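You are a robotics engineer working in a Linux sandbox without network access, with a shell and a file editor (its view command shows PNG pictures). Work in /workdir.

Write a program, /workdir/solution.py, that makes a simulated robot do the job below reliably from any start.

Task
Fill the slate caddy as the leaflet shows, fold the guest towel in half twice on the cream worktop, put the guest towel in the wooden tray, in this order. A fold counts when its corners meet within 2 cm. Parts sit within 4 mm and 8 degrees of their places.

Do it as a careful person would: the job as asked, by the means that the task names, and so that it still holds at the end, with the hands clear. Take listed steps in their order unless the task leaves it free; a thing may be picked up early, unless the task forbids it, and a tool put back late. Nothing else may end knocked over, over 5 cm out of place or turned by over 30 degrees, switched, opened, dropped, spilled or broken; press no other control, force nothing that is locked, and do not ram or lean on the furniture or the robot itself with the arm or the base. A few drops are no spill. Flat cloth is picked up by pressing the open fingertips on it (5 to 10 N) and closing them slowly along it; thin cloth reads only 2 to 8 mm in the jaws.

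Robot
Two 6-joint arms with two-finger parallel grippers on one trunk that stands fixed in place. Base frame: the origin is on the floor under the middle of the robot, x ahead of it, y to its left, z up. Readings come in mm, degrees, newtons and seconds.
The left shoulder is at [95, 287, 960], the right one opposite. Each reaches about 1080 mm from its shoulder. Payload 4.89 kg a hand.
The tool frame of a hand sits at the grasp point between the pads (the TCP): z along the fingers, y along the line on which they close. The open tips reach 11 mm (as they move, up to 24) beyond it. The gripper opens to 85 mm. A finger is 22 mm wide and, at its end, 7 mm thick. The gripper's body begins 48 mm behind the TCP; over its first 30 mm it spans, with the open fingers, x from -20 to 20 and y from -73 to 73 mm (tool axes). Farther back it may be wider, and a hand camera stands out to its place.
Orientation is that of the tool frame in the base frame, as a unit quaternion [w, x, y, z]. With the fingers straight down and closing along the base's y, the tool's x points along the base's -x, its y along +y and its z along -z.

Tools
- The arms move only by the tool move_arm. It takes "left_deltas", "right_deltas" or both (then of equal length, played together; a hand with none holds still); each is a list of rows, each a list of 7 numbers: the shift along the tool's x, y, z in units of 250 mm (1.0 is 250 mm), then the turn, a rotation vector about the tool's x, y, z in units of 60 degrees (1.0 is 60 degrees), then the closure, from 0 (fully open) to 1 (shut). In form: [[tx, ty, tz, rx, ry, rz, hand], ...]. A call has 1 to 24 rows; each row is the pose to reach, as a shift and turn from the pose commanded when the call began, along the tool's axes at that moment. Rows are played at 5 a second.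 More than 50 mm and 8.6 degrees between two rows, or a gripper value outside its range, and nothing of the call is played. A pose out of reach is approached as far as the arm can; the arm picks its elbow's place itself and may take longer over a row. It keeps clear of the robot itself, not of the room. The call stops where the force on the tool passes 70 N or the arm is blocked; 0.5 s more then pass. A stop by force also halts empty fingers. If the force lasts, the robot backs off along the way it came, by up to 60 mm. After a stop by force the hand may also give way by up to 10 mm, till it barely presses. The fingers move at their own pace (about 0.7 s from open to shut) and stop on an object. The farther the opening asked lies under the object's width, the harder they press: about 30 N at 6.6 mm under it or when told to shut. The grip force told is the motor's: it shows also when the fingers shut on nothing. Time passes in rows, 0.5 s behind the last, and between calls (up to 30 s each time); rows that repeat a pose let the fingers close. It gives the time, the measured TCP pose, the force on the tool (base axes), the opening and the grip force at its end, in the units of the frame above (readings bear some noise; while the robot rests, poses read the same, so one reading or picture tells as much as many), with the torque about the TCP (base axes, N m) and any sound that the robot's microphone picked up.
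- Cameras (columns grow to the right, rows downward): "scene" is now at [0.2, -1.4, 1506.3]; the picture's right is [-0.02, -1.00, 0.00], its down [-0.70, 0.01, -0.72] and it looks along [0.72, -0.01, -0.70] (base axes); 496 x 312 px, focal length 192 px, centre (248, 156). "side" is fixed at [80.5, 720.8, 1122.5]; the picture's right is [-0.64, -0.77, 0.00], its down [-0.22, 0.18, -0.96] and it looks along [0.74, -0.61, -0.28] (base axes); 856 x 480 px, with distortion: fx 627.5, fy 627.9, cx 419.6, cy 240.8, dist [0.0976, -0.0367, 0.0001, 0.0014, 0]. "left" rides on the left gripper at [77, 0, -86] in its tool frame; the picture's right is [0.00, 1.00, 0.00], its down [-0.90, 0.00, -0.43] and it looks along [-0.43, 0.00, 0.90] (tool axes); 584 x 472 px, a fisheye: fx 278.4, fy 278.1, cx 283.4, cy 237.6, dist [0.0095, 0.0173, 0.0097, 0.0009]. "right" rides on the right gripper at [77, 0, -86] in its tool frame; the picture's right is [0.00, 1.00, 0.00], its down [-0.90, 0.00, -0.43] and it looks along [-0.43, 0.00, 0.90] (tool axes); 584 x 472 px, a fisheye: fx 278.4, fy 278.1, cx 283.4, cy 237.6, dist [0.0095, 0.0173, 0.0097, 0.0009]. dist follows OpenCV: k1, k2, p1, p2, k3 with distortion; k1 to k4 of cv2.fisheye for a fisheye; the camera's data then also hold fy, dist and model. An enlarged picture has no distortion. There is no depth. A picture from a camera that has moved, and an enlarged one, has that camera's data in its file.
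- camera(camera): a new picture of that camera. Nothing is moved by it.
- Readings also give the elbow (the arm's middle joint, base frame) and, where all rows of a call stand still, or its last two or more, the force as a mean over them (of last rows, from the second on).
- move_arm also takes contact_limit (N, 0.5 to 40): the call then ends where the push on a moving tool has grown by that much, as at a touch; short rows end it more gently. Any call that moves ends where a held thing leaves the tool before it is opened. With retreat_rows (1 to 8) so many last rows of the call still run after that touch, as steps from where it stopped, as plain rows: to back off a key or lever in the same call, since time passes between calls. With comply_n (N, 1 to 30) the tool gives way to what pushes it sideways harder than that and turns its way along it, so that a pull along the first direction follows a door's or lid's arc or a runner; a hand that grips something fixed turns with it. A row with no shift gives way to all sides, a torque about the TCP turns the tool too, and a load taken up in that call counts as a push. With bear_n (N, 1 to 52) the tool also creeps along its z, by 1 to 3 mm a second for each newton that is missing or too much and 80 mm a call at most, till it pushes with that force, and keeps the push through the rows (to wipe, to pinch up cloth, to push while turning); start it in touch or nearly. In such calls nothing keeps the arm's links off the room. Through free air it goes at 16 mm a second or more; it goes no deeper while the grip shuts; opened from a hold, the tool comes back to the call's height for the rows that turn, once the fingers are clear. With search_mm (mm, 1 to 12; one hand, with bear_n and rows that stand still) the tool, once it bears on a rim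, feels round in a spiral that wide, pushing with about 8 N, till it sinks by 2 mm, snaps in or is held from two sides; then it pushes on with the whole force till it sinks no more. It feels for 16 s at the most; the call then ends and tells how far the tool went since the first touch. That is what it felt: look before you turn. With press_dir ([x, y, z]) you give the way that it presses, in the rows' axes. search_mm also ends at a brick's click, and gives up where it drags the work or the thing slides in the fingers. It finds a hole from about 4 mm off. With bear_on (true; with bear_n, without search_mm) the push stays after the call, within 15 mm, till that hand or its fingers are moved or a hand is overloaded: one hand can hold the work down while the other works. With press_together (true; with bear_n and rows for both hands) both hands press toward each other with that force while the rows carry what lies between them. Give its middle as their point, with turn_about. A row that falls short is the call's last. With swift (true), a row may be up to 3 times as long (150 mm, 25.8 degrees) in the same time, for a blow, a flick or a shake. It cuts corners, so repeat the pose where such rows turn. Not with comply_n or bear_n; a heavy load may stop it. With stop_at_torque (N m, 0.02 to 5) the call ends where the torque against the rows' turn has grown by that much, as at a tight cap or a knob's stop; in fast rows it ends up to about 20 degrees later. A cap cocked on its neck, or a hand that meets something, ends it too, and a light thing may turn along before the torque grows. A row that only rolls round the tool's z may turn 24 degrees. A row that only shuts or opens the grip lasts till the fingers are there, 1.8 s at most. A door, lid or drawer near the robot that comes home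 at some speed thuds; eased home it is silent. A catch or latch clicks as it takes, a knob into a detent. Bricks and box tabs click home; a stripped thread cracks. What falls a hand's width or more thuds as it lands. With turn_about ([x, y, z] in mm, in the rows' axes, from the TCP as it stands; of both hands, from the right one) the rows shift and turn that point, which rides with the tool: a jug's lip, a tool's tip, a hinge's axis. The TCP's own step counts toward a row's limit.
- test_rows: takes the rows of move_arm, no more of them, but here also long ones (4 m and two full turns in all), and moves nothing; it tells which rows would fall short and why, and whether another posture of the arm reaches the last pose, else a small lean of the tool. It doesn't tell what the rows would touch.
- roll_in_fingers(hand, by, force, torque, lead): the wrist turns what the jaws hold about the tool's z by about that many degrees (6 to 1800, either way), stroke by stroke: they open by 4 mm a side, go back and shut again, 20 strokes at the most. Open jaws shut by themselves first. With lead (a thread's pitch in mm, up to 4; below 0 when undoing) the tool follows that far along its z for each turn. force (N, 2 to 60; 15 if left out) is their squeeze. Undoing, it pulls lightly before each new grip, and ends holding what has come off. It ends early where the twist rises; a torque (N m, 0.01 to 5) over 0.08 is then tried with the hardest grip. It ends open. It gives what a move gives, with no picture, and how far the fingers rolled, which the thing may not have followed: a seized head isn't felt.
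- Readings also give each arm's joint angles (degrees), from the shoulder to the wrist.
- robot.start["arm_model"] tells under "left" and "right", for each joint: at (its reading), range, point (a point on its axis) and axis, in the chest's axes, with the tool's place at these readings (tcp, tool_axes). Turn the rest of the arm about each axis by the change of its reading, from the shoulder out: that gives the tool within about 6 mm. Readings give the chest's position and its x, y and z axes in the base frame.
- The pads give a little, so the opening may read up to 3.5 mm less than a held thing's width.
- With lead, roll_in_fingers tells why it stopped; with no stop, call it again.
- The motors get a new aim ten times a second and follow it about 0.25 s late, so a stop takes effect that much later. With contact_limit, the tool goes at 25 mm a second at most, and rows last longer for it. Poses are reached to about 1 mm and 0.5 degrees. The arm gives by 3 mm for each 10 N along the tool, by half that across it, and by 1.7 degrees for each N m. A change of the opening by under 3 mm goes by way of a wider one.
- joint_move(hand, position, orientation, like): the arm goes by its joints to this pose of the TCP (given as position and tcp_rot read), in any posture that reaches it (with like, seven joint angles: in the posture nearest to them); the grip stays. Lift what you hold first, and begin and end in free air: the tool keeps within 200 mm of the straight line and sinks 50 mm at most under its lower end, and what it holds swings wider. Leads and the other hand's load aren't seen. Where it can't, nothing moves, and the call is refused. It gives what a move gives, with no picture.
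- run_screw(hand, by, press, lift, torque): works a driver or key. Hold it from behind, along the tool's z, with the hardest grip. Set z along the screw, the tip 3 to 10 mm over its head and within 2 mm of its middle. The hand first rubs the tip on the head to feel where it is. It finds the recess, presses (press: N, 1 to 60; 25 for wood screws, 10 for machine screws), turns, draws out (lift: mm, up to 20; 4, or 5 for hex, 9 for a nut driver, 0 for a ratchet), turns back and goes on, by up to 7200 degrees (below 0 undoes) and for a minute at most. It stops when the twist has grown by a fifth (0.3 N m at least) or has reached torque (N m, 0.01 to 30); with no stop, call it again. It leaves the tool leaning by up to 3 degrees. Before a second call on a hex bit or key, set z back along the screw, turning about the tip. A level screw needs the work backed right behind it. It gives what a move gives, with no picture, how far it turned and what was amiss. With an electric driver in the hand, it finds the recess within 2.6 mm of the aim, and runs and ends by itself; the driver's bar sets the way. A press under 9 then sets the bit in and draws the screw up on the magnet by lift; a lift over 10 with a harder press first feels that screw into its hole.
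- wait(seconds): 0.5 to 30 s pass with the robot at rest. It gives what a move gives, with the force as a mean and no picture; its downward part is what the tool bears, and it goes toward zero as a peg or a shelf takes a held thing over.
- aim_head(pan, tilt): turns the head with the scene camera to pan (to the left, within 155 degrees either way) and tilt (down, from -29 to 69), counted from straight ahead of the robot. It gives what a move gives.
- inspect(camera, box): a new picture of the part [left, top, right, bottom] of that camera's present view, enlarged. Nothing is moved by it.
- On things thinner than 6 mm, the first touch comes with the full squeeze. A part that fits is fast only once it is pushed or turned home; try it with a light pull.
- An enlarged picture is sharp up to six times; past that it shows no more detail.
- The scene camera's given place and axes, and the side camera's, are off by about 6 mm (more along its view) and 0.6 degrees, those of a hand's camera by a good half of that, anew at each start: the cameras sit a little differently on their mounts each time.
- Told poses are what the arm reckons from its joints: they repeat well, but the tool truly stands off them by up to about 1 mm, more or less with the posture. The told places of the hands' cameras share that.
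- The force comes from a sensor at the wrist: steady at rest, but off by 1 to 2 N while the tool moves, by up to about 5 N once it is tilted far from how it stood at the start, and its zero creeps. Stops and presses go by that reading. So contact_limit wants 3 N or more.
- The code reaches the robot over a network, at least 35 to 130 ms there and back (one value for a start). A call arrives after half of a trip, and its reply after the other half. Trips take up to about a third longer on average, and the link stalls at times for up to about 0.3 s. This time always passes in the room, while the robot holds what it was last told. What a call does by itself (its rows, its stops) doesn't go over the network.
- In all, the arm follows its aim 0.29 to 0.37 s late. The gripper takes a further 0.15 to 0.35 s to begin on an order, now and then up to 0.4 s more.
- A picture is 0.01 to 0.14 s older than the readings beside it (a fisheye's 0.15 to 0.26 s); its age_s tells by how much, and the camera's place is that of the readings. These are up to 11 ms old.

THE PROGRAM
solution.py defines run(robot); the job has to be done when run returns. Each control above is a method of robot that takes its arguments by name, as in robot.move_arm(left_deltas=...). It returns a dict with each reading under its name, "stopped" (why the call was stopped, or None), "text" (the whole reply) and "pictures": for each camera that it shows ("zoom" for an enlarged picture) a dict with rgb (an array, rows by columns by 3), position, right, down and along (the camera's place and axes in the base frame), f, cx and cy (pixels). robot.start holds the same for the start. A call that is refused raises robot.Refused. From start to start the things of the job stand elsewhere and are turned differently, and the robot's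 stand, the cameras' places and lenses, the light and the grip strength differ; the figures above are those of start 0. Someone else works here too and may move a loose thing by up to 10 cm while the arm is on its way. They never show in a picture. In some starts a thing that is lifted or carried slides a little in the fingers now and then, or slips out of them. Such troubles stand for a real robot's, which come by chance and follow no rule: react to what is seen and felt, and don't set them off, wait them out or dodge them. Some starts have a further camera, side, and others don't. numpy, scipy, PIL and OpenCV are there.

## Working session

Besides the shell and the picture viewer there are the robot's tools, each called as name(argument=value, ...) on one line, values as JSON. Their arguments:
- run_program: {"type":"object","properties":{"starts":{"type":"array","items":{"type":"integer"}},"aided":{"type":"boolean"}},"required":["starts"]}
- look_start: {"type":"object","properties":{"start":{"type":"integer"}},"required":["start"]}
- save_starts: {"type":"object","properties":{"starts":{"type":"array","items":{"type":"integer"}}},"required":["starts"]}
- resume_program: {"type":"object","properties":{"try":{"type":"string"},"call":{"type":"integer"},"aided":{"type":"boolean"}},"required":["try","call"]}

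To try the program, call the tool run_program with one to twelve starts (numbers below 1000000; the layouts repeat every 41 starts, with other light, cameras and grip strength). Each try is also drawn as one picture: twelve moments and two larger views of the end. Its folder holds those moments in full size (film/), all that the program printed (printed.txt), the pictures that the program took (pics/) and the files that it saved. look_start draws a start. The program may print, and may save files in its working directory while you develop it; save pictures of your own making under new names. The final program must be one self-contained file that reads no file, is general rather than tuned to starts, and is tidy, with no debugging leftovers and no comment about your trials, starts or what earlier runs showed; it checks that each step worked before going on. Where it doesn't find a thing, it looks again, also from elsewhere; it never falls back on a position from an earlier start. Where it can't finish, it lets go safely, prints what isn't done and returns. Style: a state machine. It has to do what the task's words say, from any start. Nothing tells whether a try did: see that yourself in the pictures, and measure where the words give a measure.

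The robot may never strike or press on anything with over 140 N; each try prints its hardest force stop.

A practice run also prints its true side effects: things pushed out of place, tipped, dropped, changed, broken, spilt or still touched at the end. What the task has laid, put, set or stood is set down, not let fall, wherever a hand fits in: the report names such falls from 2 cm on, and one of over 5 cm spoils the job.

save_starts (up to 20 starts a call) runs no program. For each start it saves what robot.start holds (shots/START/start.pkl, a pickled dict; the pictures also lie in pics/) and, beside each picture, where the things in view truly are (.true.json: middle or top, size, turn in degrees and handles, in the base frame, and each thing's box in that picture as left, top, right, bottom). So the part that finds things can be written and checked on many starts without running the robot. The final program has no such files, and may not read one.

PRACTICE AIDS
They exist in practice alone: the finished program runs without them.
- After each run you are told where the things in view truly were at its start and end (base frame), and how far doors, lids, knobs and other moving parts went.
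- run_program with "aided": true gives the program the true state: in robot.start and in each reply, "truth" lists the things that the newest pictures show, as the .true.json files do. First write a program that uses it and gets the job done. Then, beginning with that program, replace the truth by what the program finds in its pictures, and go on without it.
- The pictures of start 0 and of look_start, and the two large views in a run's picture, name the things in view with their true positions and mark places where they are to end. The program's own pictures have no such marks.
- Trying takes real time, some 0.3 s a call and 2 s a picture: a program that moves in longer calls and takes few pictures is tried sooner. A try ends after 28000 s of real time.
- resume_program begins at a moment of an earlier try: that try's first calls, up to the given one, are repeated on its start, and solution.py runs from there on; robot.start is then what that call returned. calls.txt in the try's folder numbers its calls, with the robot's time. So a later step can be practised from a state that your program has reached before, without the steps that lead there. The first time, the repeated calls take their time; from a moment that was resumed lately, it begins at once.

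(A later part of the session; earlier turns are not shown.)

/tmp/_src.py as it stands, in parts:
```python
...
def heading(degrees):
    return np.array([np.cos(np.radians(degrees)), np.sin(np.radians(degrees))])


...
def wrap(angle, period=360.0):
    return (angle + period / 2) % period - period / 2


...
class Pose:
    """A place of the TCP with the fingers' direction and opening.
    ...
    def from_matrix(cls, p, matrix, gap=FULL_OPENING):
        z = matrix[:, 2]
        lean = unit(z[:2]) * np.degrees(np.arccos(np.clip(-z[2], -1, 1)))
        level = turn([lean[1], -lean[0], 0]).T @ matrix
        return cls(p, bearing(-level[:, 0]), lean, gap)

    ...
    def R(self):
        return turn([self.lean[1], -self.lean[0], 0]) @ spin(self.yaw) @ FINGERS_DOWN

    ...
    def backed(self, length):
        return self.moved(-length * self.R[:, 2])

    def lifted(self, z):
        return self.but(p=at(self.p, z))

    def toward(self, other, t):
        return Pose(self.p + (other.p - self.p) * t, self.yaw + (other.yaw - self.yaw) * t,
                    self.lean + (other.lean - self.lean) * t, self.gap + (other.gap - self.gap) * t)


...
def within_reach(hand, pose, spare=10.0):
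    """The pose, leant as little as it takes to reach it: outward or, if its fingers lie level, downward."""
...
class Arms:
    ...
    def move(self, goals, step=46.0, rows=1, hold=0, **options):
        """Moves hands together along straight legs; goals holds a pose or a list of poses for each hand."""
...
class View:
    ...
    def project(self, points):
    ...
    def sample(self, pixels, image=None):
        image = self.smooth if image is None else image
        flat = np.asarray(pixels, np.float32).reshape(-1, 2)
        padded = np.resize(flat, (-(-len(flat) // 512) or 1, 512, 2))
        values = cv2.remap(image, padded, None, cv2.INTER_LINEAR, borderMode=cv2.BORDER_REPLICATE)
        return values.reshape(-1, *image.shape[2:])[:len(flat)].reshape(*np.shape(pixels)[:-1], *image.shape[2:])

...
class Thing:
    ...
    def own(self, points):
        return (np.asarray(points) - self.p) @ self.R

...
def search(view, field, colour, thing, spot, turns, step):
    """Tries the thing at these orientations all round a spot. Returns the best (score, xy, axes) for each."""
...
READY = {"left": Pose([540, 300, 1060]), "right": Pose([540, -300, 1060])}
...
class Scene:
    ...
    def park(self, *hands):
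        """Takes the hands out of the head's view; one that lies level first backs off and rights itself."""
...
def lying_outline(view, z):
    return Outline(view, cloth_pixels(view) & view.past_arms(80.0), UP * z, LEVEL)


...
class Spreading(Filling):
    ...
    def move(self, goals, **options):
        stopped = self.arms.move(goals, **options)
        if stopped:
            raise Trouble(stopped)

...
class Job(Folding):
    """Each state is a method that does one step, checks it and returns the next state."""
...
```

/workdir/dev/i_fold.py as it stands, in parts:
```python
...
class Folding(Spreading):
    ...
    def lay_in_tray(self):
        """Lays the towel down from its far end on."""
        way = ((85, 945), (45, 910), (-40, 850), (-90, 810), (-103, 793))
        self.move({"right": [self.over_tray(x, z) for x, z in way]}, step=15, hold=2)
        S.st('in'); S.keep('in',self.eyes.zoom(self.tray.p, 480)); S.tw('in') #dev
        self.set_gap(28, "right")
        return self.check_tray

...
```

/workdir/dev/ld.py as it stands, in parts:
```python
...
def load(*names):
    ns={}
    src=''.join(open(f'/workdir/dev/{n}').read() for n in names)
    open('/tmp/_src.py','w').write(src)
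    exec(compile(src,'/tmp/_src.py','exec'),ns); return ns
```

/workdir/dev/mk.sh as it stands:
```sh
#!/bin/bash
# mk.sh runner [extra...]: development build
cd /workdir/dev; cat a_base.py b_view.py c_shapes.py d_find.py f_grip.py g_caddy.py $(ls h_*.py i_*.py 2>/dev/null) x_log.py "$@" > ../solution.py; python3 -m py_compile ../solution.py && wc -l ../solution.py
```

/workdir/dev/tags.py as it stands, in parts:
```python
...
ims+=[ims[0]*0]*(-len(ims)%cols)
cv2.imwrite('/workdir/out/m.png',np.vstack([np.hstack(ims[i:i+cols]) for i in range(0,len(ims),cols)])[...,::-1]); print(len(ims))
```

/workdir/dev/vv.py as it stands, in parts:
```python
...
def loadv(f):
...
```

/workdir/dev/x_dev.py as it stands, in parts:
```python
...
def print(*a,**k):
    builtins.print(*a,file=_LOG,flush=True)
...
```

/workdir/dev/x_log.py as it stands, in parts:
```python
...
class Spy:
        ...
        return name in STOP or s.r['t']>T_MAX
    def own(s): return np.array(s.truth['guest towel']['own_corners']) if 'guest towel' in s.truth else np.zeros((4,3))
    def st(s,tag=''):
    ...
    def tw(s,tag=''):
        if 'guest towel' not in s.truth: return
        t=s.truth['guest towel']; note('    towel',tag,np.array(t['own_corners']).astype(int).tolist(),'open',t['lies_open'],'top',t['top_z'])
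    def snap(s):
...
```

```bash
cd /workdir; sed -n 175,178p runs/031_start0/calls.txt | cut -c1-400; grep -n -m1 -B12 "EXC" runs/031_start22/log.txt | cut -c1-220; grep -A14 -m1 EXC runs/031_start22/log.txt | cut -c1-150 | tail -14; cat runs/031_start22/printed.txt | head -5; cat dev/t_kin.py; python3 - <<'E'
import pickle
d=pickle.load(open('/workdir/shots/0/start.pkl','rb'))
m=d['arm_model']
for h in m:
    print(h)
    for k,v in m[h].items(): print('  ',k,v)
E
```

```text
175 311.2 s move_arm
176 313.9 s move_arm
177 315.4 s move_arm
178 316.3 s move_arm
60-[107 161s] STATE check_fold
61-[112 167s] track caddy 1.00 e[0.14 0.83 0.00] y0.5
62-[113 167s]     towel sheet [[648 -13 743] [637 -13 748] [628 -283 748] [645 -289 743]] open 0.50 top 762.0
63-[113 167s] sheet [[645.8 -11.4] [636.2 -290.9]] [[848.8 -15.1] [844.0 -297.6]] w [279.7 282.5] l [203.1 207.9] skew -1.96 rough 1.85
64-[113 167s] STATE slide_towel
65-[116 178s] slid l [300, 740, 1060] F[0.2, -0.8, -0.1] w39.6 r [669, -164, 757] F[1.7, 0.2, 5.4] w85.3
66-[117 179s] STATE check_fold
67-[121 184s] track caddy 1.00 e[0.12 0.87 0.00] y0.5
68-[122 184s]     towel sheet [[575 -23 735] [564 -24 735] [563 -297 738] [580 -302 738]] open 0.50 top 762.0
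69-[122 184s] sheet [[566.3 -22.1] [561.1 -305.1]] [[771.7 -23.1] [775.7 -301.1]] w [283.1 278.0] l [205.4 214.6] skew -1.05 rough 2.00
70-[122 184s] STATE fold_across
71-[122 184s] near left [109.5 103.4 96.8 93.5 91.8 91.1 94.5 100.9 106.6]
72:[124 193s] EXC ^^^^^^^^^^^^^^^^^^^^^^^^^^^^
  File "solution.py", line 1735, in move
    stopped = self.arms.move(goals, **options)
  File "solution.py", line 284, in move
    return self.play({hand: poses + poses[-1:] * hold for hand, poses in played.items()}, **options)
           ~~~~~~~~~^^^^^^^^^^^^^^^^^^^^^^^^^^^^^^^^^^^^^^^^^^^^^^^^^^^^^^^^^^^^^^^^^^^^^^^^^^^^^^^^
  File "solution.py", line 265, in play
    raise Trouble("an arm fell short of its pose")
<run_path>.Trouble: an arm fell short of its pose

[124 193s] STATE recover
[124 193s] STATE put_towel_down
[127 197s] EXC  [READY[hand].but(gap=now.gap)]}, step=30)
    ~~~~~~~~~~~~~~^^^^^^^^^^^^^^^^^^^^^^^^^^^^^^^^^^^^^^^^^^^^^^^^^^^^^^^
  File "solution.py", line 284, in move
fold_across: an arm fell short of its pose
put_towel_down: an arm fell short of its pose
put_towel_down: an arm fell short of its pose
put_towel_down: an arm fell short of its pose
put_towel_down: an arm fell short of its pose
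import pickle,numpy as np
from scipy.spatial.transform import Rotation as Rot
def Rq(q): return Rot.from_quat([q[1],q[2],q[3],q[0]]).as_matrix()
def solve(hand,p,R):
    s=1 if hand=='right' else -1
    base=np.array([60,-420*s,960.]); z=R[:,2]
    W=p-242*z; d=W-base
    az=np.arctan2(d[1],d[0])-np.arcsin(s*127/np.hypot(d[0],d[1]))
    u=np.array([np.cos(az),np.sin(az),0]); n=np.array([-u[1],u[0],0])
    a=np.cross(z,n); a/=np.linalg.norm(a)
    w1=W-s*127*n-100*a-base
    r,h=w1@u,w1[2]; L=np.hypot(r,h)
    el=np.arccos((L*L-425**2-392**2)/(2*425*392))
    sh=np.pi/2-np.arctan2(h,r)-np.arctan2(392*np.sin(el),425+392*np.cos(el))
    pitch=np.arctan2(a[2],a@u)
    j5=sh+el+pitch
    j6=np.arccos(-s*z@n)
    j7=np.arctan2(np.cross(a,-R[:,0])@z,-a@R[:,0])
    return np.degrees([s*az,sh,el,j5,j6,s*j7])
for s in range(0,60,7):
    d=pickle.load(open(f'shots/{s}/start.pkl','rb'))
    for h in('left','right'):
        m=d['arm_model'][h]; P=np.array(m['point'])
        print(s,h,P[0],np.round([np.linalg.norm(P[4]-P[3]),np.linalg.norm(P[5]-P[4]),np.linalg.norm(P[6]-P[5]),np.linalg.norm(np.array(m['tcp'])-P[6])],1),d['chest position'],d[h+'_joint angles'],solve(h,np.array(d[h+'_position']),Rq(d[h+'_tcp_rot'])).round(1))
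print(solve('right',np.array([799.2, 29.7, 998.9]),Rq([0.3, 0.0, 0.954, -0.002])),[26.6, 42.0, 0.0, 67.6, 141.5, 104.9, 22.3])
left
   at [-14.8, 8.16, 0.0, 95.18, 103.32, 89.99, -14.82]
   range [[-170.0, 170.0], [-95.0, 112.0], [0.0, 0.0], [2.0, 164.0], [-66.0, 273.0], [-170.0, 170.0], [-175.0, 175.0]]
   point [[60.0, 420.0, 0.0], [95.3, 286.6, 0.0], [95.3, 286.6, 0.0], [120.1, 428.6, 420.7], [488.9, 526.1, 330.2], [521.3, 403.3, 330.2], [618.0, 428.8, 230.2]]
   axis [[0.0, 0.0, -1.0], [-0.2555, 0.9668, 0.0], [0.0, 0.0, 0.0], [-0.2555, 0.9668, 0.0], [0.2555, -0.9668, 0.0], [0.9668, 0.2555, -0.0004], [0.0004, 0.0002, 1.0]]
   slides [False, False, False, False, False, False, False]
   tcp [617.9, 428.8, 88.1]
   tool_axes [[-1.0, 0.0004, 0.0004], [0.0004, 1.0, -0.0002], [-0.0004, -0.0002, -1.0]]
right
   at [21.07, 14.34, 0.0, 92.34, 106.68, 89.98, 21.08]
   range [[-170.0, 170.0], [-95.0, 112.0], [0.0, 0.0], [2.0, 164.0], [-66.0, 273.0], [-170.0, 170.0], [-175.0, 175.0]]
   point [[60.0, -420.0, 0.0], [10.4, -291.2, 0.0], [10.4, -291.2, 0.0], [155.7, -375.6, 411.8], [506.1, -240.6, 299.2], [460.4, -122.1, 299.2], [553.7, -86.1, 199.2]]
   axis [[0.0, 0.0, 1.0], [-0.3596, 0.9331, 0.0], [0.0, 0.0, 0.0], [-0.3596, 0.9331, 0.0], [0.3596, -0.9331, 0.0], [-0.9331, -0.3596, 0.0], [-0.0001, 0.0003, -1.0]]
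   slides [False, False, False, False, False, False, False]
   tcp [553.7, -86.1, 57.2]
   tool_axes [[-1.0, 0.0001, 0.0001], [0.0001, 1.0, 0.0003], [-0.0001, 0.0003, -1.0]]
```

```bash
cd /workdir; python3 - <<'E'
import pickle
for f in ('runs/031_start22/snap_0124.pkl','runs/031_start0/snap_0177.pkl','runs/031_start0/snap_0173.pkl','runs/031_start4/snap_0259.pkl','runs/031_start4/snap_0260.pkl','runs/031_start4/snap_0262.pkl'):
    d=pickle.load(open(f,'rb')); print(f,d['state'],d['attrs'].get('holder'))
    for h,v in d['aim'][1].items(): print('   ',h,{k:(x[1].round(0).tolist() if hasattr(x[1],'round') else round(x[1])) for k,x in v[2].items()})
E
cat > dev/e15.py <<'E'

def run(robot):
    global S
    S=Spy(robot); J=Job(S); S.job=J; A=J.arms
    J.park()
    def test(hand,poses):
        origin, back = A.aim[hand].p, A.aim[hand].R.T
        rows=[[*(back @ (pose.p - origin) / 250).tolist(),*(Rotation.from_matrix(back @ pose.R).as_rotvec(degrees=True) / 60).tolist(),0.0] for pose in poses]
        return robot.test_rows(**{hand+'_deltas':rows})['text']
    A.move({'left':READY['left']})
    for y in (-230,-260,-290,-310):
      for h in (0,-15):
        pose=Pose([567,y,743],-90+h,86*heading(h)); before=within_reach('left',pose.backed(45))
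        a=A.aim['left']; b=within_reach('left',before.lifted(880))
        print(y,h,test('left',[a.toward(b,t) for t in (.25,.5,.75,1)]+[before,pose])[:420])
E
dev/mk.sh e15.py
```

```text
runs/031_start22/snap_0124.pkl put_towel_down ('V', 'right')
    left {'p': [523.0, -265.0, 888.0], 'yaw': -86, 'lean': [82.0, 0.0], 'gap': 44}
    right {'p': [334.0, -663.0, 1059.0], 'yaw': -30, 'lean': [-0.0, 0.0], 'gap': 85}
runs/031_start0/snap_0177.pkl drop_towel ('V', 'left')
    left {'p': [716.0, 1.0, 1255.0], 'yaw': -100, 'lean': [11.0, -5.0], 'gap': 0}
    right {'p': [682.0, -191.0, 1065.0], 'yaw': 80, 'lean': [10.0, 61.0], 'gap': 46}
runs/031_start0/snap_0173.pkl hand_over ('V', 'left')
    left {'p': [730.0, -111.0, 1069.0], 'yaw': -70, 'lean': [23.0, -62.0], 'gap': 0}
    right {'p': [716.0, -150.0, 1255.0], 'yaw': -97, 'lean': [-0.0, -0.0], 'gap': 0}
runs/031_start4/snap_0259.pkl hand_over ('V', 'left')
    left {'p': [655.0, 35.0, 1190.0], 'yaw': -90, 'lean': [-0.0, -0.0], 'gap': 0}
    right {'p': [656.0, -150.0, 1191.0], 'yaw': 90, 'lean': [0.0, 1.0], 'gap': 0}
runs/031_start4/snap_0260.pkl drop_towel ('V', 'left')
    left {'p': [667.0, -3.0, 1240.0], 'yaw': -100, 'lean': [3.0, -1.0], 'gap': 0}
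    right {'p': [648.0, -104.0, 1053.0], 'yaw': 81, 'lean': [11.0, 63.0], 'gap': 0}
runs/031_start4/snap_0262.pkl drop_towel ('V', 'left')
    left {'p': [667.0, 0.0, 1255.0], 'yaw': -100, 'lean': [4.0, -1.0], 'gap': 0}
    right {'p': [538.0, -304.0, 1042.0], 'yaw': 0, 'lean': [-0.0, -0.0], 'gap': 46}
2390 ../solution.py
```

run_program(starts=[22])

```text
start 22: the program ran to its end; ended at 8 s after 10 calls; force stops 0; side effects: none; picture: runs/032_start22/film.png
truly, at the start (base frame, mm): slate caddy middle [849.0, 155.0, 753.0], turned 57.0 degrees; mini shampoo middle [787.0, 319.0, 780.0], turned 6.0 degrees; mini conditioner middle [783.0, 399.0, 780.0], turned -155.0 degrees; mini lotion middle [641.0, 297.0, 780.0], turned -75.0 degrees; mini shower gel middle [838.0, 455.0, 780.0], turned -163.0 degrees; guest soap middle [899.0, 460.0, 770.0], turned 171.0 degrees; dental kit middle [952.0, 342.0, 782.0], turned -152.0 degrees; guest towel middle [758.0, -118.0, 761.0], its own corners [[801.0, -34.0, 743.0], [706.0, -136.0, 743.0], [679.0, -221.0, 749.0], [843.0, -84.0, 744.0]], 26% lying open; cream worktop top [955.0, -100.0, 740.0], turned -90.0 degrees; towel tray top [770.0, -435.0, 746.0], turned -90.0 degrees
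truly, at the end (base frame, mm): slate caddy middle [849.0, 155.0, 753.0], turned 57.0 degrees; mini shampoo middle [787.0, 319.0, 780.0], turned 6.0 degrees; mini conditioner middle [783.0, 399.0, 780.0], turned -155.0 degrees; mini lotion middle [641.0, 297.0, 780.0], turned -75.0 degrees; mini shower gel middle [838.0, 455.0, 780.0], turned -163.0 degrees; guest soap middle [899.0, 460.0, 770.0], turned 171.0 degrees; dental kit middle [952.0, 342.0, 782.0], turned -152.0 degrees; guest towel middle [758.0, -118.0, 761.0], its own corners [[801.0, -34.0, 743.0], [706.0, -136.0, 743.0], [679.0, -221.0, 749.0], [843.0, -84.0, 744.0]], 26% lying open; cream worktop top [955.0, -100.0, 740.0], turned -90.0 degrees; towel tray top [770.0, -435.0, 746.0], turned -90.0 degrees
-230 0 every row is in reach
-230 -15 every row is in reach
-260 0 every row is in reach
-260 -15 every row is in reach
-290 0 left hand would fall short: row 4 (row 4: the arm would meet the other arm; short by 29.0 mm and 6.0 degrees; another posture of the arm reaches the last pose)
-290 -15 every row is in reach
-310 0 left hand would fall short: row 4, 5 (row 4: the arm would meet the other arm; short by 58.0 mm and 12.0 degrees; another posture of the arm reaches the last pose)
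-310 -15 every row is in reach
```

```bash
cd /workdir
cat dev/vv.py; cat > /tmp/heaps.py <<'E'
from vv import *
ims=[]
for s in (0,1,3,16,17,4,5,9,12,40):
    fs=sorted(glob.glob(f'/workdir/runs/031_start{s}/v*.pkl')); k=0
    for f in fs:
        d=pickle.load(open(f,'rb'))
        if d['tag']!='heap': continue
        k+=1
        if k==1 or d['truth']['guest towel']['centre'][1]<-300 and d['truth']['guest towel']['lies_open']<0.28: continue
        v,T,d=loadv(f); c=np.array(d['truth']['guest towel']['centre'])
        g=np.mgrid[250:-250:-1.7,250:-250:-1.7]; P=np.dstack([c[0]+g[0],c[1]+g[1],g[0]*0+745])
        im=v.sample(v.project(P),v.rgb); im=np.clip(im*(200/np.percentile(im,80)),0,255).astype(np.uint8)
        for i,q in enumerate(d['truth']['guest towel']['own_corners']):
            cv2.circle(im,(int((250-q[1]+c[1])/1.7),int((250-q[0]+c[0])/1.7)),4,[(255,0,0),(0,255,0),(255,255,0),(255,0,255)][i],1,cv2.LINE_AA)
        cv2.putText(im,f'{s} {d["n"]}',(3,14),0,0.5,(255,0,0),1,cv2.LINE_AA); ims.append(im)
ims+=[ims[0]*0]*(-len(ims)%6)
cv2.imwrite('/workdir/out/m.png',np.vstack([np.hstack(ims[i:i+6]) for i in range(0,len(ims),6)])[...,::-1])
E
dev/py /tmp/heaps.py; grep -h "\] tip" runs/031_start*/log.txt | awk '$NF>8' | cut -c1-110
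```

```text
# helpers to replay views saved by Spy.keep
import sys,time,os; sys.path.insert(0,'/workdir/dev')
from ld import *
_files=['a_base.py','b_view.py','c_shapes.py','d_find.py','f_grip.py','g_caddy.py']+sorted(os.path.basename(f) for f in glob.glob('/workdir/dev/[hi]_*.py'))
NS=load(*_files); NS['note']=lambda *a:None
globals().update(NS)
def mkthing(n):
    return {'dental kit':lambda:Thing('dental kit',(18,30,85),0.5),'soap':lambda:Thing('soap',(24,46,60),1.5),'caddy':Caddy,'tray':Tray,'leaflet':Leaflet}.get(n,lambda:Bottle(n))()
def loadv(f):
    d=pickle.load(open(f,'rb')); v=View.__new__(View); vars(v).update(d['view']); c=Camera(); c.error=d['error']; c.white=d['white']; v.camera=c
    v.smooth=cv2.GaussianBlur(v.rgb.astype(np.float32),(0,0),0.7); v.screens=[]
    for p,r in d['screens']:
        L=Limbs.__new__(Limbs); L.p,L.radii=p,r; v.screens.append(L)
    T={}
    for n,(p,R) in d['things'].items():
        T[n]=mkthing(n); T[n].p,T[n].R=p,R
    return v,T,d
def draw(V,ths,k=2,others=None,col=(255,0,0)):
    im=cv2.resize(V.rgb,None,fx=k,fy=k,interpolation=cv2.INTER_CUBIC)
    for t in ths:
        if t.p is None: continue
        P=t.world(t.edges(t.own(V.origin))[:,:3]); H=hidden(V,P,t,others or [])
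        for u,h in zip(V.project(P),H):
            if abs(u).max()<3000: cv2.circle(im,tuple(np.round(((u+0.5)*k-0.5)*16).astype(int)),12,(0,160,255) if h else col,-1,cv2.LINE_AA,4)
    return im
def dots(im,V,P,k=2,col=(255,0,0),r=3):
    for u in V.project(np.atleast_2d(P)):
        if abs(u).max()<3000: cv2.circle(im,tuple(np.round(((u+0.5)*k-0.5)*16).astype(int)),int(16*r),col,-1,cv2.LINE_AA,4)
    return im
[125 221s] tip [723.9 -235.7 750.0] 115.2 [[713.1 -235.2 750.0] 105.4] nearest true 51.2
[191 350s] tip [852.4 -224.3 750.0] 110.6 [[840.4 -227.5 750.0] 86.3] nearest true 124.6
[241 462s] tip [851.6 -219.3 750.0] 118.2 [[836.3 -222.8 750.0] 82.8] nearest true 119.6
[151 232s] tip [694.6 -189.7 750.0] 126.6 [[693.4 -189.4 750.0] 120.6] nearest true 71.9
[218 360s] tip [727.6 -285.0 750.0] 122.0 [[726.2 -289.2 750.0] 124.0] nearest true 40.7
[372 605s] tip [849.9 -243.7 750.0] 126.7 [[837.3 -258.9 750.0] 142.9] nearest true 62.4
[218 392s] tip [981.6 -47.4 750.0] 77.2 [[969.4 -44.2 750.0] 89.0] nearest true 67.2
[318 571s] tip [869.4 -34.1 750.0] 91.6 [[841.3 -41.3 750.0] 78.0] nearest true 21.5
[164 244s] tip [924.1 15.7 750.0] 77.7 [[916.6 15.0 750.0] 88.7] nearest true 138.0
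[169 261s] tip [928.8 -210.0 750.0] 85.5 [[918.1 -204.7 750.0] 97.3] nearest true 145.3
[273 420s] tip [872.8 -153.9 750.0] 53.5 [[760.6 -74.9 750.0] 144.0] nearest true 145.3
[204 368s] tip [892.6 76.5 750.0] 82.8 [[883.6 80.9 750.0] 99.6] nearest true 100.5
[201 368s] tip [833.6 98.1 750.0] 94.4 [[825.3 99.4 750.0] 96.2] nearest true 131.2
[237 400s] tip [923.3 -27.1 750.0] 88.7 [[916.3 -26.3 750.0] 91.9] nearest true 85.2
[196 345s] tip [885.7 105.6 750.0] 71.7 [[880.8 108.4 750.0] 79.9] nearest true 168.3
[359 603s] tip [698.8 -177.9 750.0] 116.3 [[686.3 -217.5 750.0] 115.2] nearest true 48.6
[365 614s] tip [893.4 -79.2 750.0] 132.3 [[878.2 -90.6 750.0] 141.0] nearest true 64.9
```

View /workdir/out/m.png

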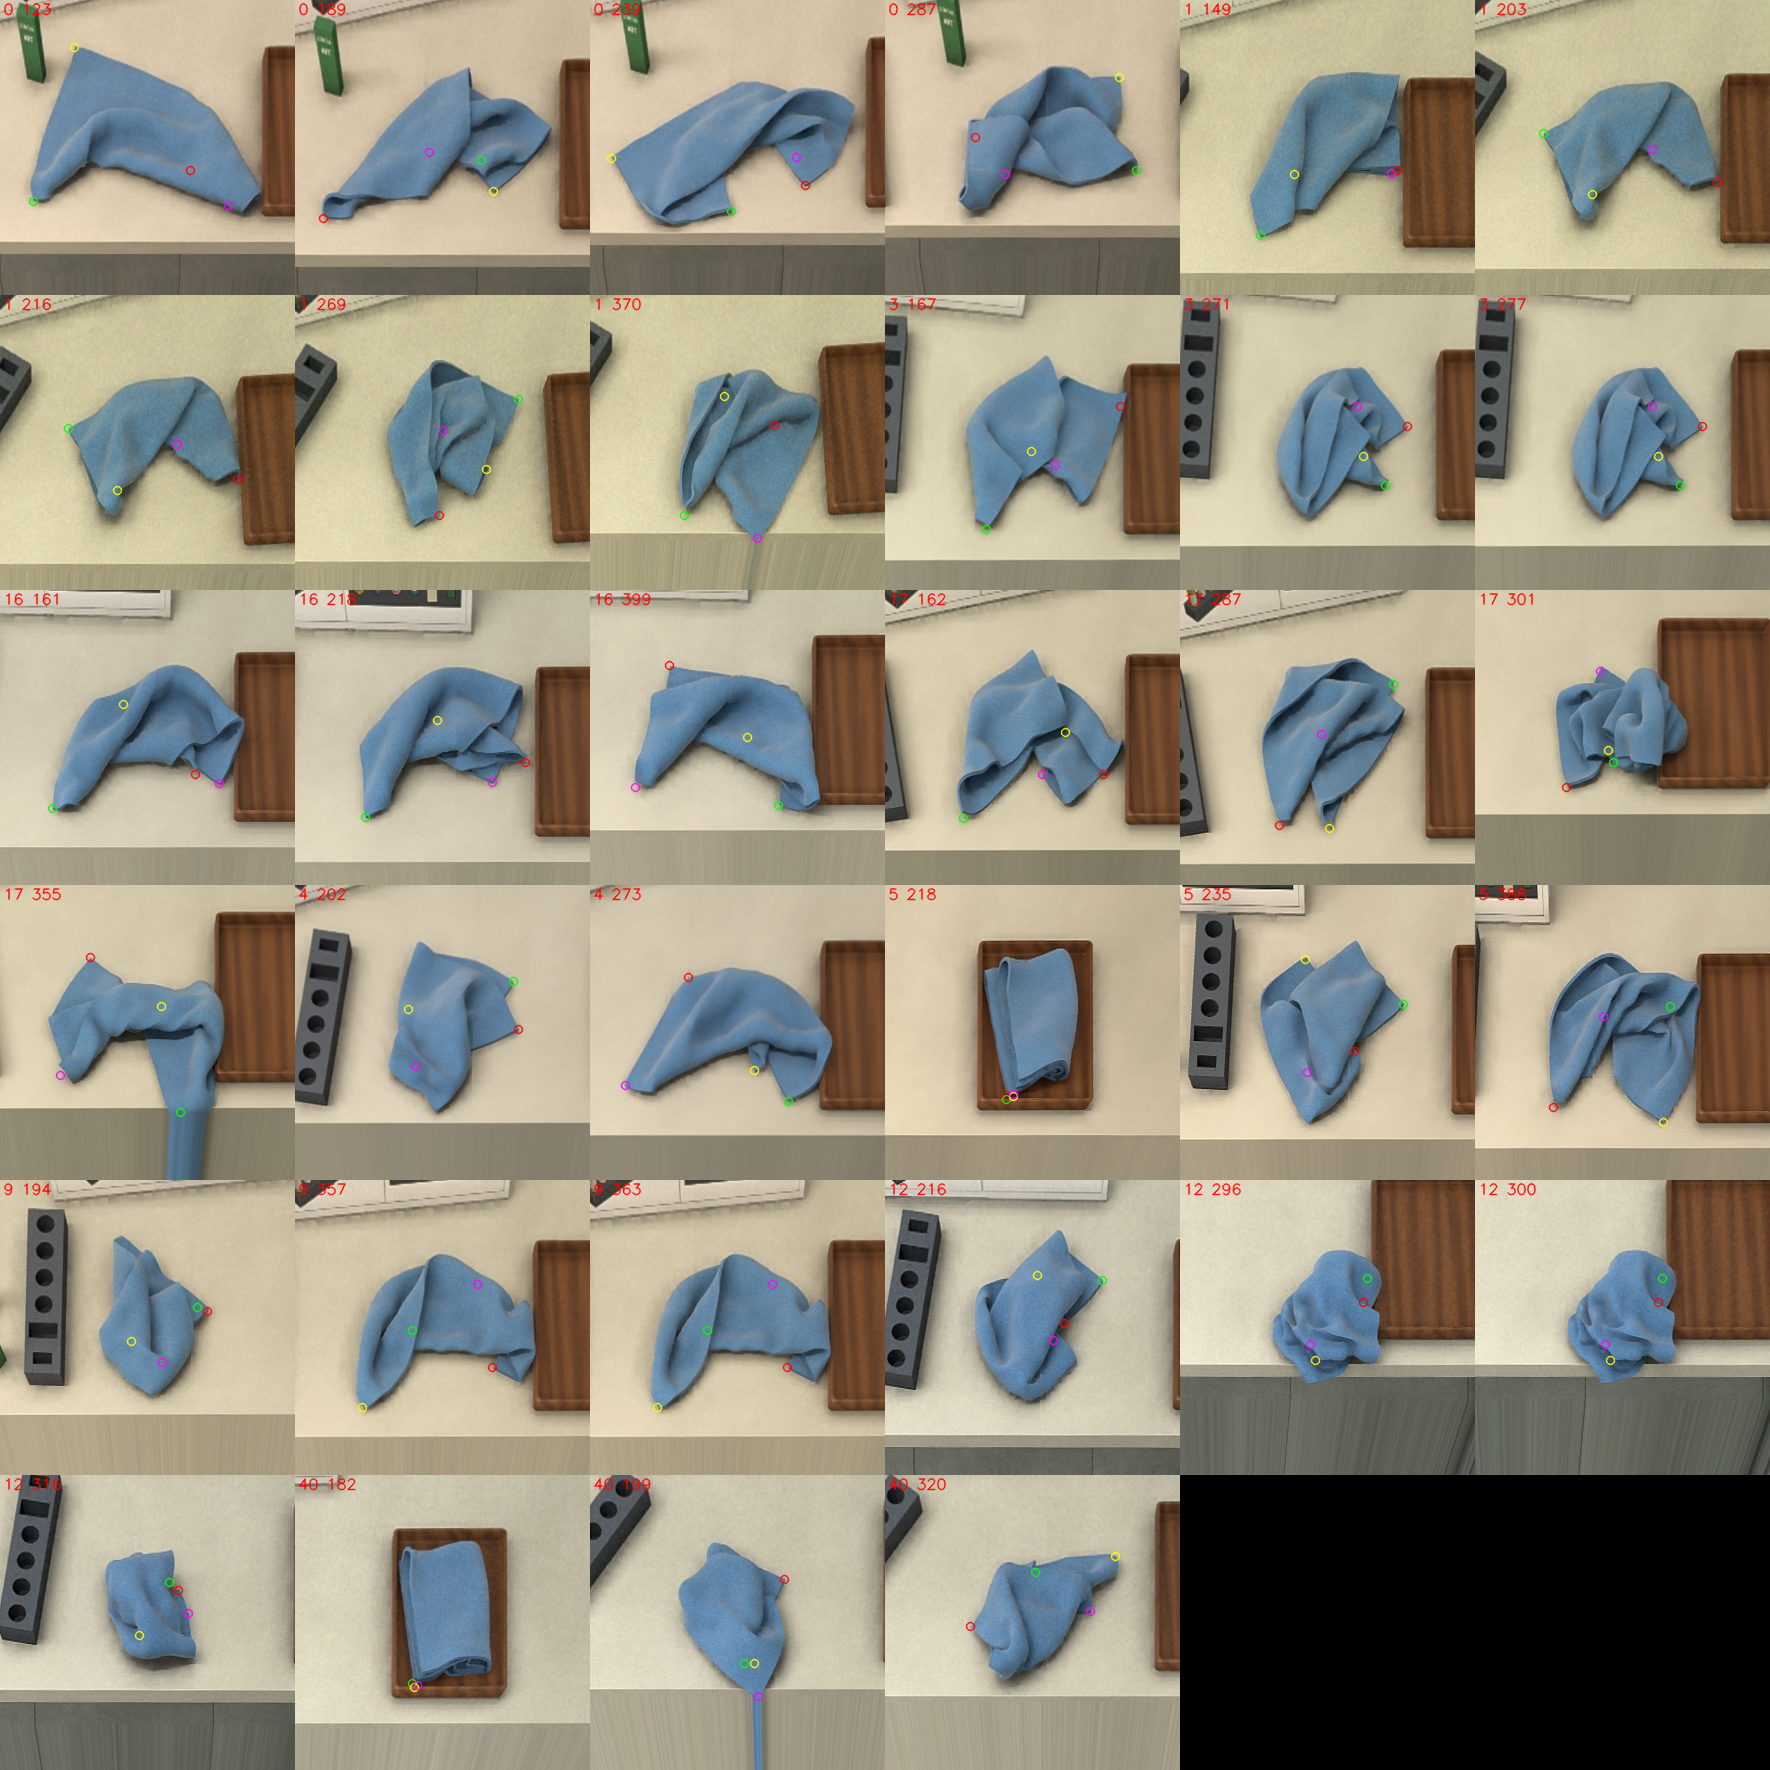

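```bash
cd /workdir; cat > dev/folds.py <<'E'
# folds.py run: true corner gaps at each stage
import sys,re,glob,numpy as np
for f in sorted(glob.glob(f'/workdir/runs/{sys.argv[1]}*/log.txt')):
    out=[]; st=''
    for l in open(f):
        if 'STATE' in l: st=l.split()[-1]
        m=re.search(r'towel (sheet|held down|laid|down) (\[\[.*\]\]) open (\S+)',l)
        if '] ears' in l: out.append('\n   ears '+l.split('ears')[1].strip())
        if m and m[1]=='sheet':
            C=np.array(eval(m[2].replace(' ',',')),float)
            if float(m[3])>0.38:
                prs=[(0,1),(3,2)]; d=[(C[a]-C[b])*(1 if C[a][2]>C[b][2] else -1) for a,b in prs]; d=d if C[0][1]>C[3][1] else d[::-1]
                out.append('F1 '+' '.join(f'({x[0]:.0f},{x[1]:.0f})' for x in d))
            else:
                C=C[np.argsort(C[:,2])]; D=C-C[0]
                out.append(('T ' if st=='check_tray' else 'F2 ')+''.join(f'({x[0]:.0f},{x[1]:.0f})' for x in D[1:])+f' z{D[3,2]:.0f} max{max(np.hypot(*(a-b)[:2]) for a in C for b in C):.0f}')
    print(f.split('/')[-2],' | '.join(out))
E
python3 dev/folds.py 031; grep -E "true ears|widths|\] ears|hems|held down|towel laid|towel spread" runs/031_start22/log.txt runs/031_start5/log.txt runs/031_start9/log.txt | cut -d: -f2 | cut -c1-170 | head -21
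```

```text
031_start0 
031_start1 
031_start11 
   ears [[9.16 -2.75] [9.81 -6.54]] | F1 (-4,-1) (-11,4) | F1 (-6,-2) (-13,3) | F2 (-6,-1)(-12,-3)(-4,-7) z29 max12 | T (0,0)(-12,-10)(-4,-17) z22 max17 | 
   ears [[9.26 -10.2] [13.7 -6.54]] | F1 (-15,-1) (-12,0) | F1 (-15,0) (-12,-1) | F2 (-15,1)(-16,-6)(-6,-7) z17 max17 | T (-11,0)(-12,-3)(-4,-4) z24 max12
031_start12 
   ears [[15.4 -4.57] [10.9 -8.55]] | F1 (-5,-1) (-3,1) | F1 (-6,-1) (-5,1) | F2 (-5,0)(-6,-2)(-7,-8) z28 max11 | T (0,2)(-8,-6)(-8,-17) z22 max21
031_start16 
031_start17 
031_start22 
   ears [[9.05 -4.45] [11.8 -5.77]] | F1 (-11,-0) (-17,6) | F1 (-11,-1) (-17,5)
031_start3 
031_start4 
   ears [[9.03 -2.95] [8.15 -0.65]] | F1 (-2,-3) (-3,3) | F1 (-3,-2) (-4,2) | F2 (-3,-2)(-6,-5)(-5,-7) z27 max9 | T (1,3)(1,4)(6,8) z28 max10
031_start40 
   ears [[7.05 -5.03] [11.5 5.11]] | F1 (-3,-2) (-1,-0) | F1 (-6,-2) (-2,1) | F2 (-5,-1)(-7,-3)(-7,-7) z27 max10 | T (0,1)(-6,-3)(-3,-9) z21 max10
031_start5 
   ears [[14.8 -5.38] [11.5 -3.10]] | F1 (-10,-2) (-9,-2) | F1 (-10,-2) (-10,-2) | F2 (-11,0)(-12,-14)(-8,-17) z27 max19 | T (-6,-1)(-2,-12)(2,-13) z21 max14
031_start9 
   ears [[4.03 -2.08] [18.1 -5.27]] | F1 (-7,3) (-17,7) | F1 (-8,2) (16,-6) | F2 (-8,3)(-13,-2)(0,-6) z31 max14 | T (-1,11)(-10,1)(0,-5) z19 max16
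[100 146s]     towel spread [[644 -17 771] [653 -20 1189] [654 -296 1187] [669 -285 773]] open 0.06 top 1190.0
[100 146s] true ears [c1[0 13 -1] c2[0 -9 -4]]
[100 146s] widths [275.9 270.2 270.0 266.4 263.9 267.8 271.9]
[100 146s] ears [[9.05 -4.45] [11.8 -5.77]]
[103 154s]     towel laid [[649 -13 743] [859 -20 983] [858 -295 981] [644 -288 743]] open 0.53 top 986.0
[103 154s] hems [[[647.3 -13.0 742.0] 87.1] [[642.3 -289.8 742.0] 95.5]]
[105 158s]     towel held down [[648 -13 743] [669 -11 781] [662 -286 780] [645 -289 743]] open 0.48 top 783.0
[154 221s]     towel spread [[662 129 770] [656 130 1187] [657 -147 1190] [662 -144 774]] open 0.06 top 1190.0
[154 221s] true ears [c1[0 14 -2] c2[0 -14 -1]]
[154 221s] widths [275.7 272.8 272.5 271.5 272.3 273.9 273.9]
[154 221s] ears [[14.8 -5.38] [11.5 -3.10]]
[157 229s]     towel laid [[650 130 743] [861 130 983] [860 -148 983] [649 -144 743]] open 0.54 top 984.0
[157 229s] hems [[[651.4 131.8 742.0] 88.9] [[650.2 -144.1 742.0] 95.2]]
[159 233s]     towel held down [[648 131 743] [671 132 782] [673 -148 783] [648 -144 743]] open 0.51 top 783.0
[113 172s]     towel spread [[642 82 780] [656 75 1192] [656 -199 1189] [662 -188 775]] open 0.07 top 1193.0
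[113 172s] true ears [c1[0 8 2] c2[0 -14 -1]]
[113 172s] widths [273.9 271.2 269.1 268.5 269.1 270.7 274.0]
[113 172s] ears [[4.03 -2.08] [18.1 -5.27]]
[116 180s]     towel laid [[642 84 743] [862 74 989] [862 -199 986] [638 -191 743]] open 0.57 top 990.0
[116 180s] hems [[[642.3 81.9 742.0] 87.9] [[638.2 -193.1 742.0] 94.0]]
[118 184s]     towel held down [[642 84 743] [667 86 786] [659 -188 783] [643 -192 743]] open 0.48 top 787.0
```

```bash
cd /workdir; cat > /tmp/over.py <<'E'
from vv import *
ims=[]
for s in (4,5,9,11,12,40):
    for f in sorted(glob.glob(f'/workdir/runs/031_start{s}/v*.pkl')):
        d=pickle.load(open(f,'rb'))
        if d['tag'] in('over','in'):
            t=d['truth']['guest towel']; p=d['aim']['right']['p']; T=d['things']['tray'][0]
            print(s,d['tag'],'tcp-tray',(p-T).round(),'centre-tcp',(np.array(t['centre'])-p).round(),'size',t.get('size'),'lean',d['aim']['right']['lean'].round())
            if d['tag']=='over': ims.append(d['view']['rgb'])
            else: break
cv2.imwrite('/workdir/out/m.png',np.vstack([np.hstack(ims[:3]),np.hstack(ims[3:])])[...,::-1])
for s in (4,5,9,11,12,40):
    seen=False
    for f in sorted(glob.glob(f'/workdir/runs/031_start{s}/v*.pkl')):
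        d=pickle.load(open(f,'rb'))
        if d['tag']=='in': seen=True
        elif seen and d['tag']=='sheet2':
            v,T,d=loadv(f); seen=False
            for z in (760,):
                o=lying_outline(v,z); r=cv2.minAreaRect(o.flat.astype(np.float32)); own=T['tray'].own(o.points)[:,:2]
                print(s,z,np.round(sorted(r[1])),round(wrap(r[2],90)),round(o.area),own.min(0).round(),own.max(0).round(),T['tray'].size, np.array(d['truth']['guest towel']['centre'])-T['tray'].p.round())
E
dev/py /tmp/over.py
```

```text
4 over tcp-tray [ 98.  42. 244.] centre-tcp [ 41. -22. -82.] size None lean [78. -0.]
4 in tcp-tray [-103.   42.   54.] centre-tcp [101. -31. -27.] size None lean [78. -0.]
5 over tcp-tray [ 98.  42. 246.] centre-tcp [ 31. -29. -91.] size None lean [78. -0.]
5 in tcp-tray [-102.   42.   54.] centre-tcp [ 99. -40. -28.] size None lean [78. -0.]
9 over tcp-tray [ 99.  42. 245.] centre-tcp [ 36. -22. -86.] size None lean [78.  0.]
9 in tcp-tray [-102.   43.   53.] centre-tcp [ 98. -33. -27.] size None lean [78.  0.]
11 over tcp-tray [ 98.  42. 245.] centre-tcp [ 39. -17. -87.] size None lean [78.  0.]
11 in tcp-tray [-103.   44.   54.] centre-tcp [ 97. -33. -30.] size None lean [78. -1.]
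12 over tcp-tray [100.  42. 245.] centre-tcp [ 37. -22. -85.] size None lean [78.  0.]
12 in tcp-tray [-103.   43.   53.] centre-tcp [ 98. -34. -29.] size None lean [78. -1.]
40 over tcp-tray [100.  44. 245.] centre-tcp [ 38. -24. -85.] size None lean [78.  0.]
40 in tcp-tray [-104.   42.   54.] centre-tcp [ 98. -34. -29.] size None lean [78.  0.]
4 760 [136. 229.] 4 24100 [-106.  -49.] [129.  89.] [270. 190.  22.] [ 9. 12. 23.]
5 760 [149. 226.] 11 27761 [-79. -67.] [162.  87.] [270. 190.  22.] [38.  0. 22.]
9 760 [143. 223.] 10 27542 [-118. -101.] [123.  56.] [270. 190.  22.] [-3. 15. 21.]
11 760 [145. 226.] 6 29568 [-78. -68.] [155.  89.] [270. 190.  22.] [36. 11. 18.]
11 760 [135. 226.] 6 25893 [-111.  -49.] [126.  97.] [270. 190.  22.] [ 6. 18. 24.]
12 760 [144. 227.] 6 30428 [-157.  -98.] [85. 73.] [270. 190.  22.] [33. 13. 18.]
40 760 [142. 227.] 7 29013 [-155.  -87.] [85. 73.] [270. 190.  22.] [33.  5. 19.]
```

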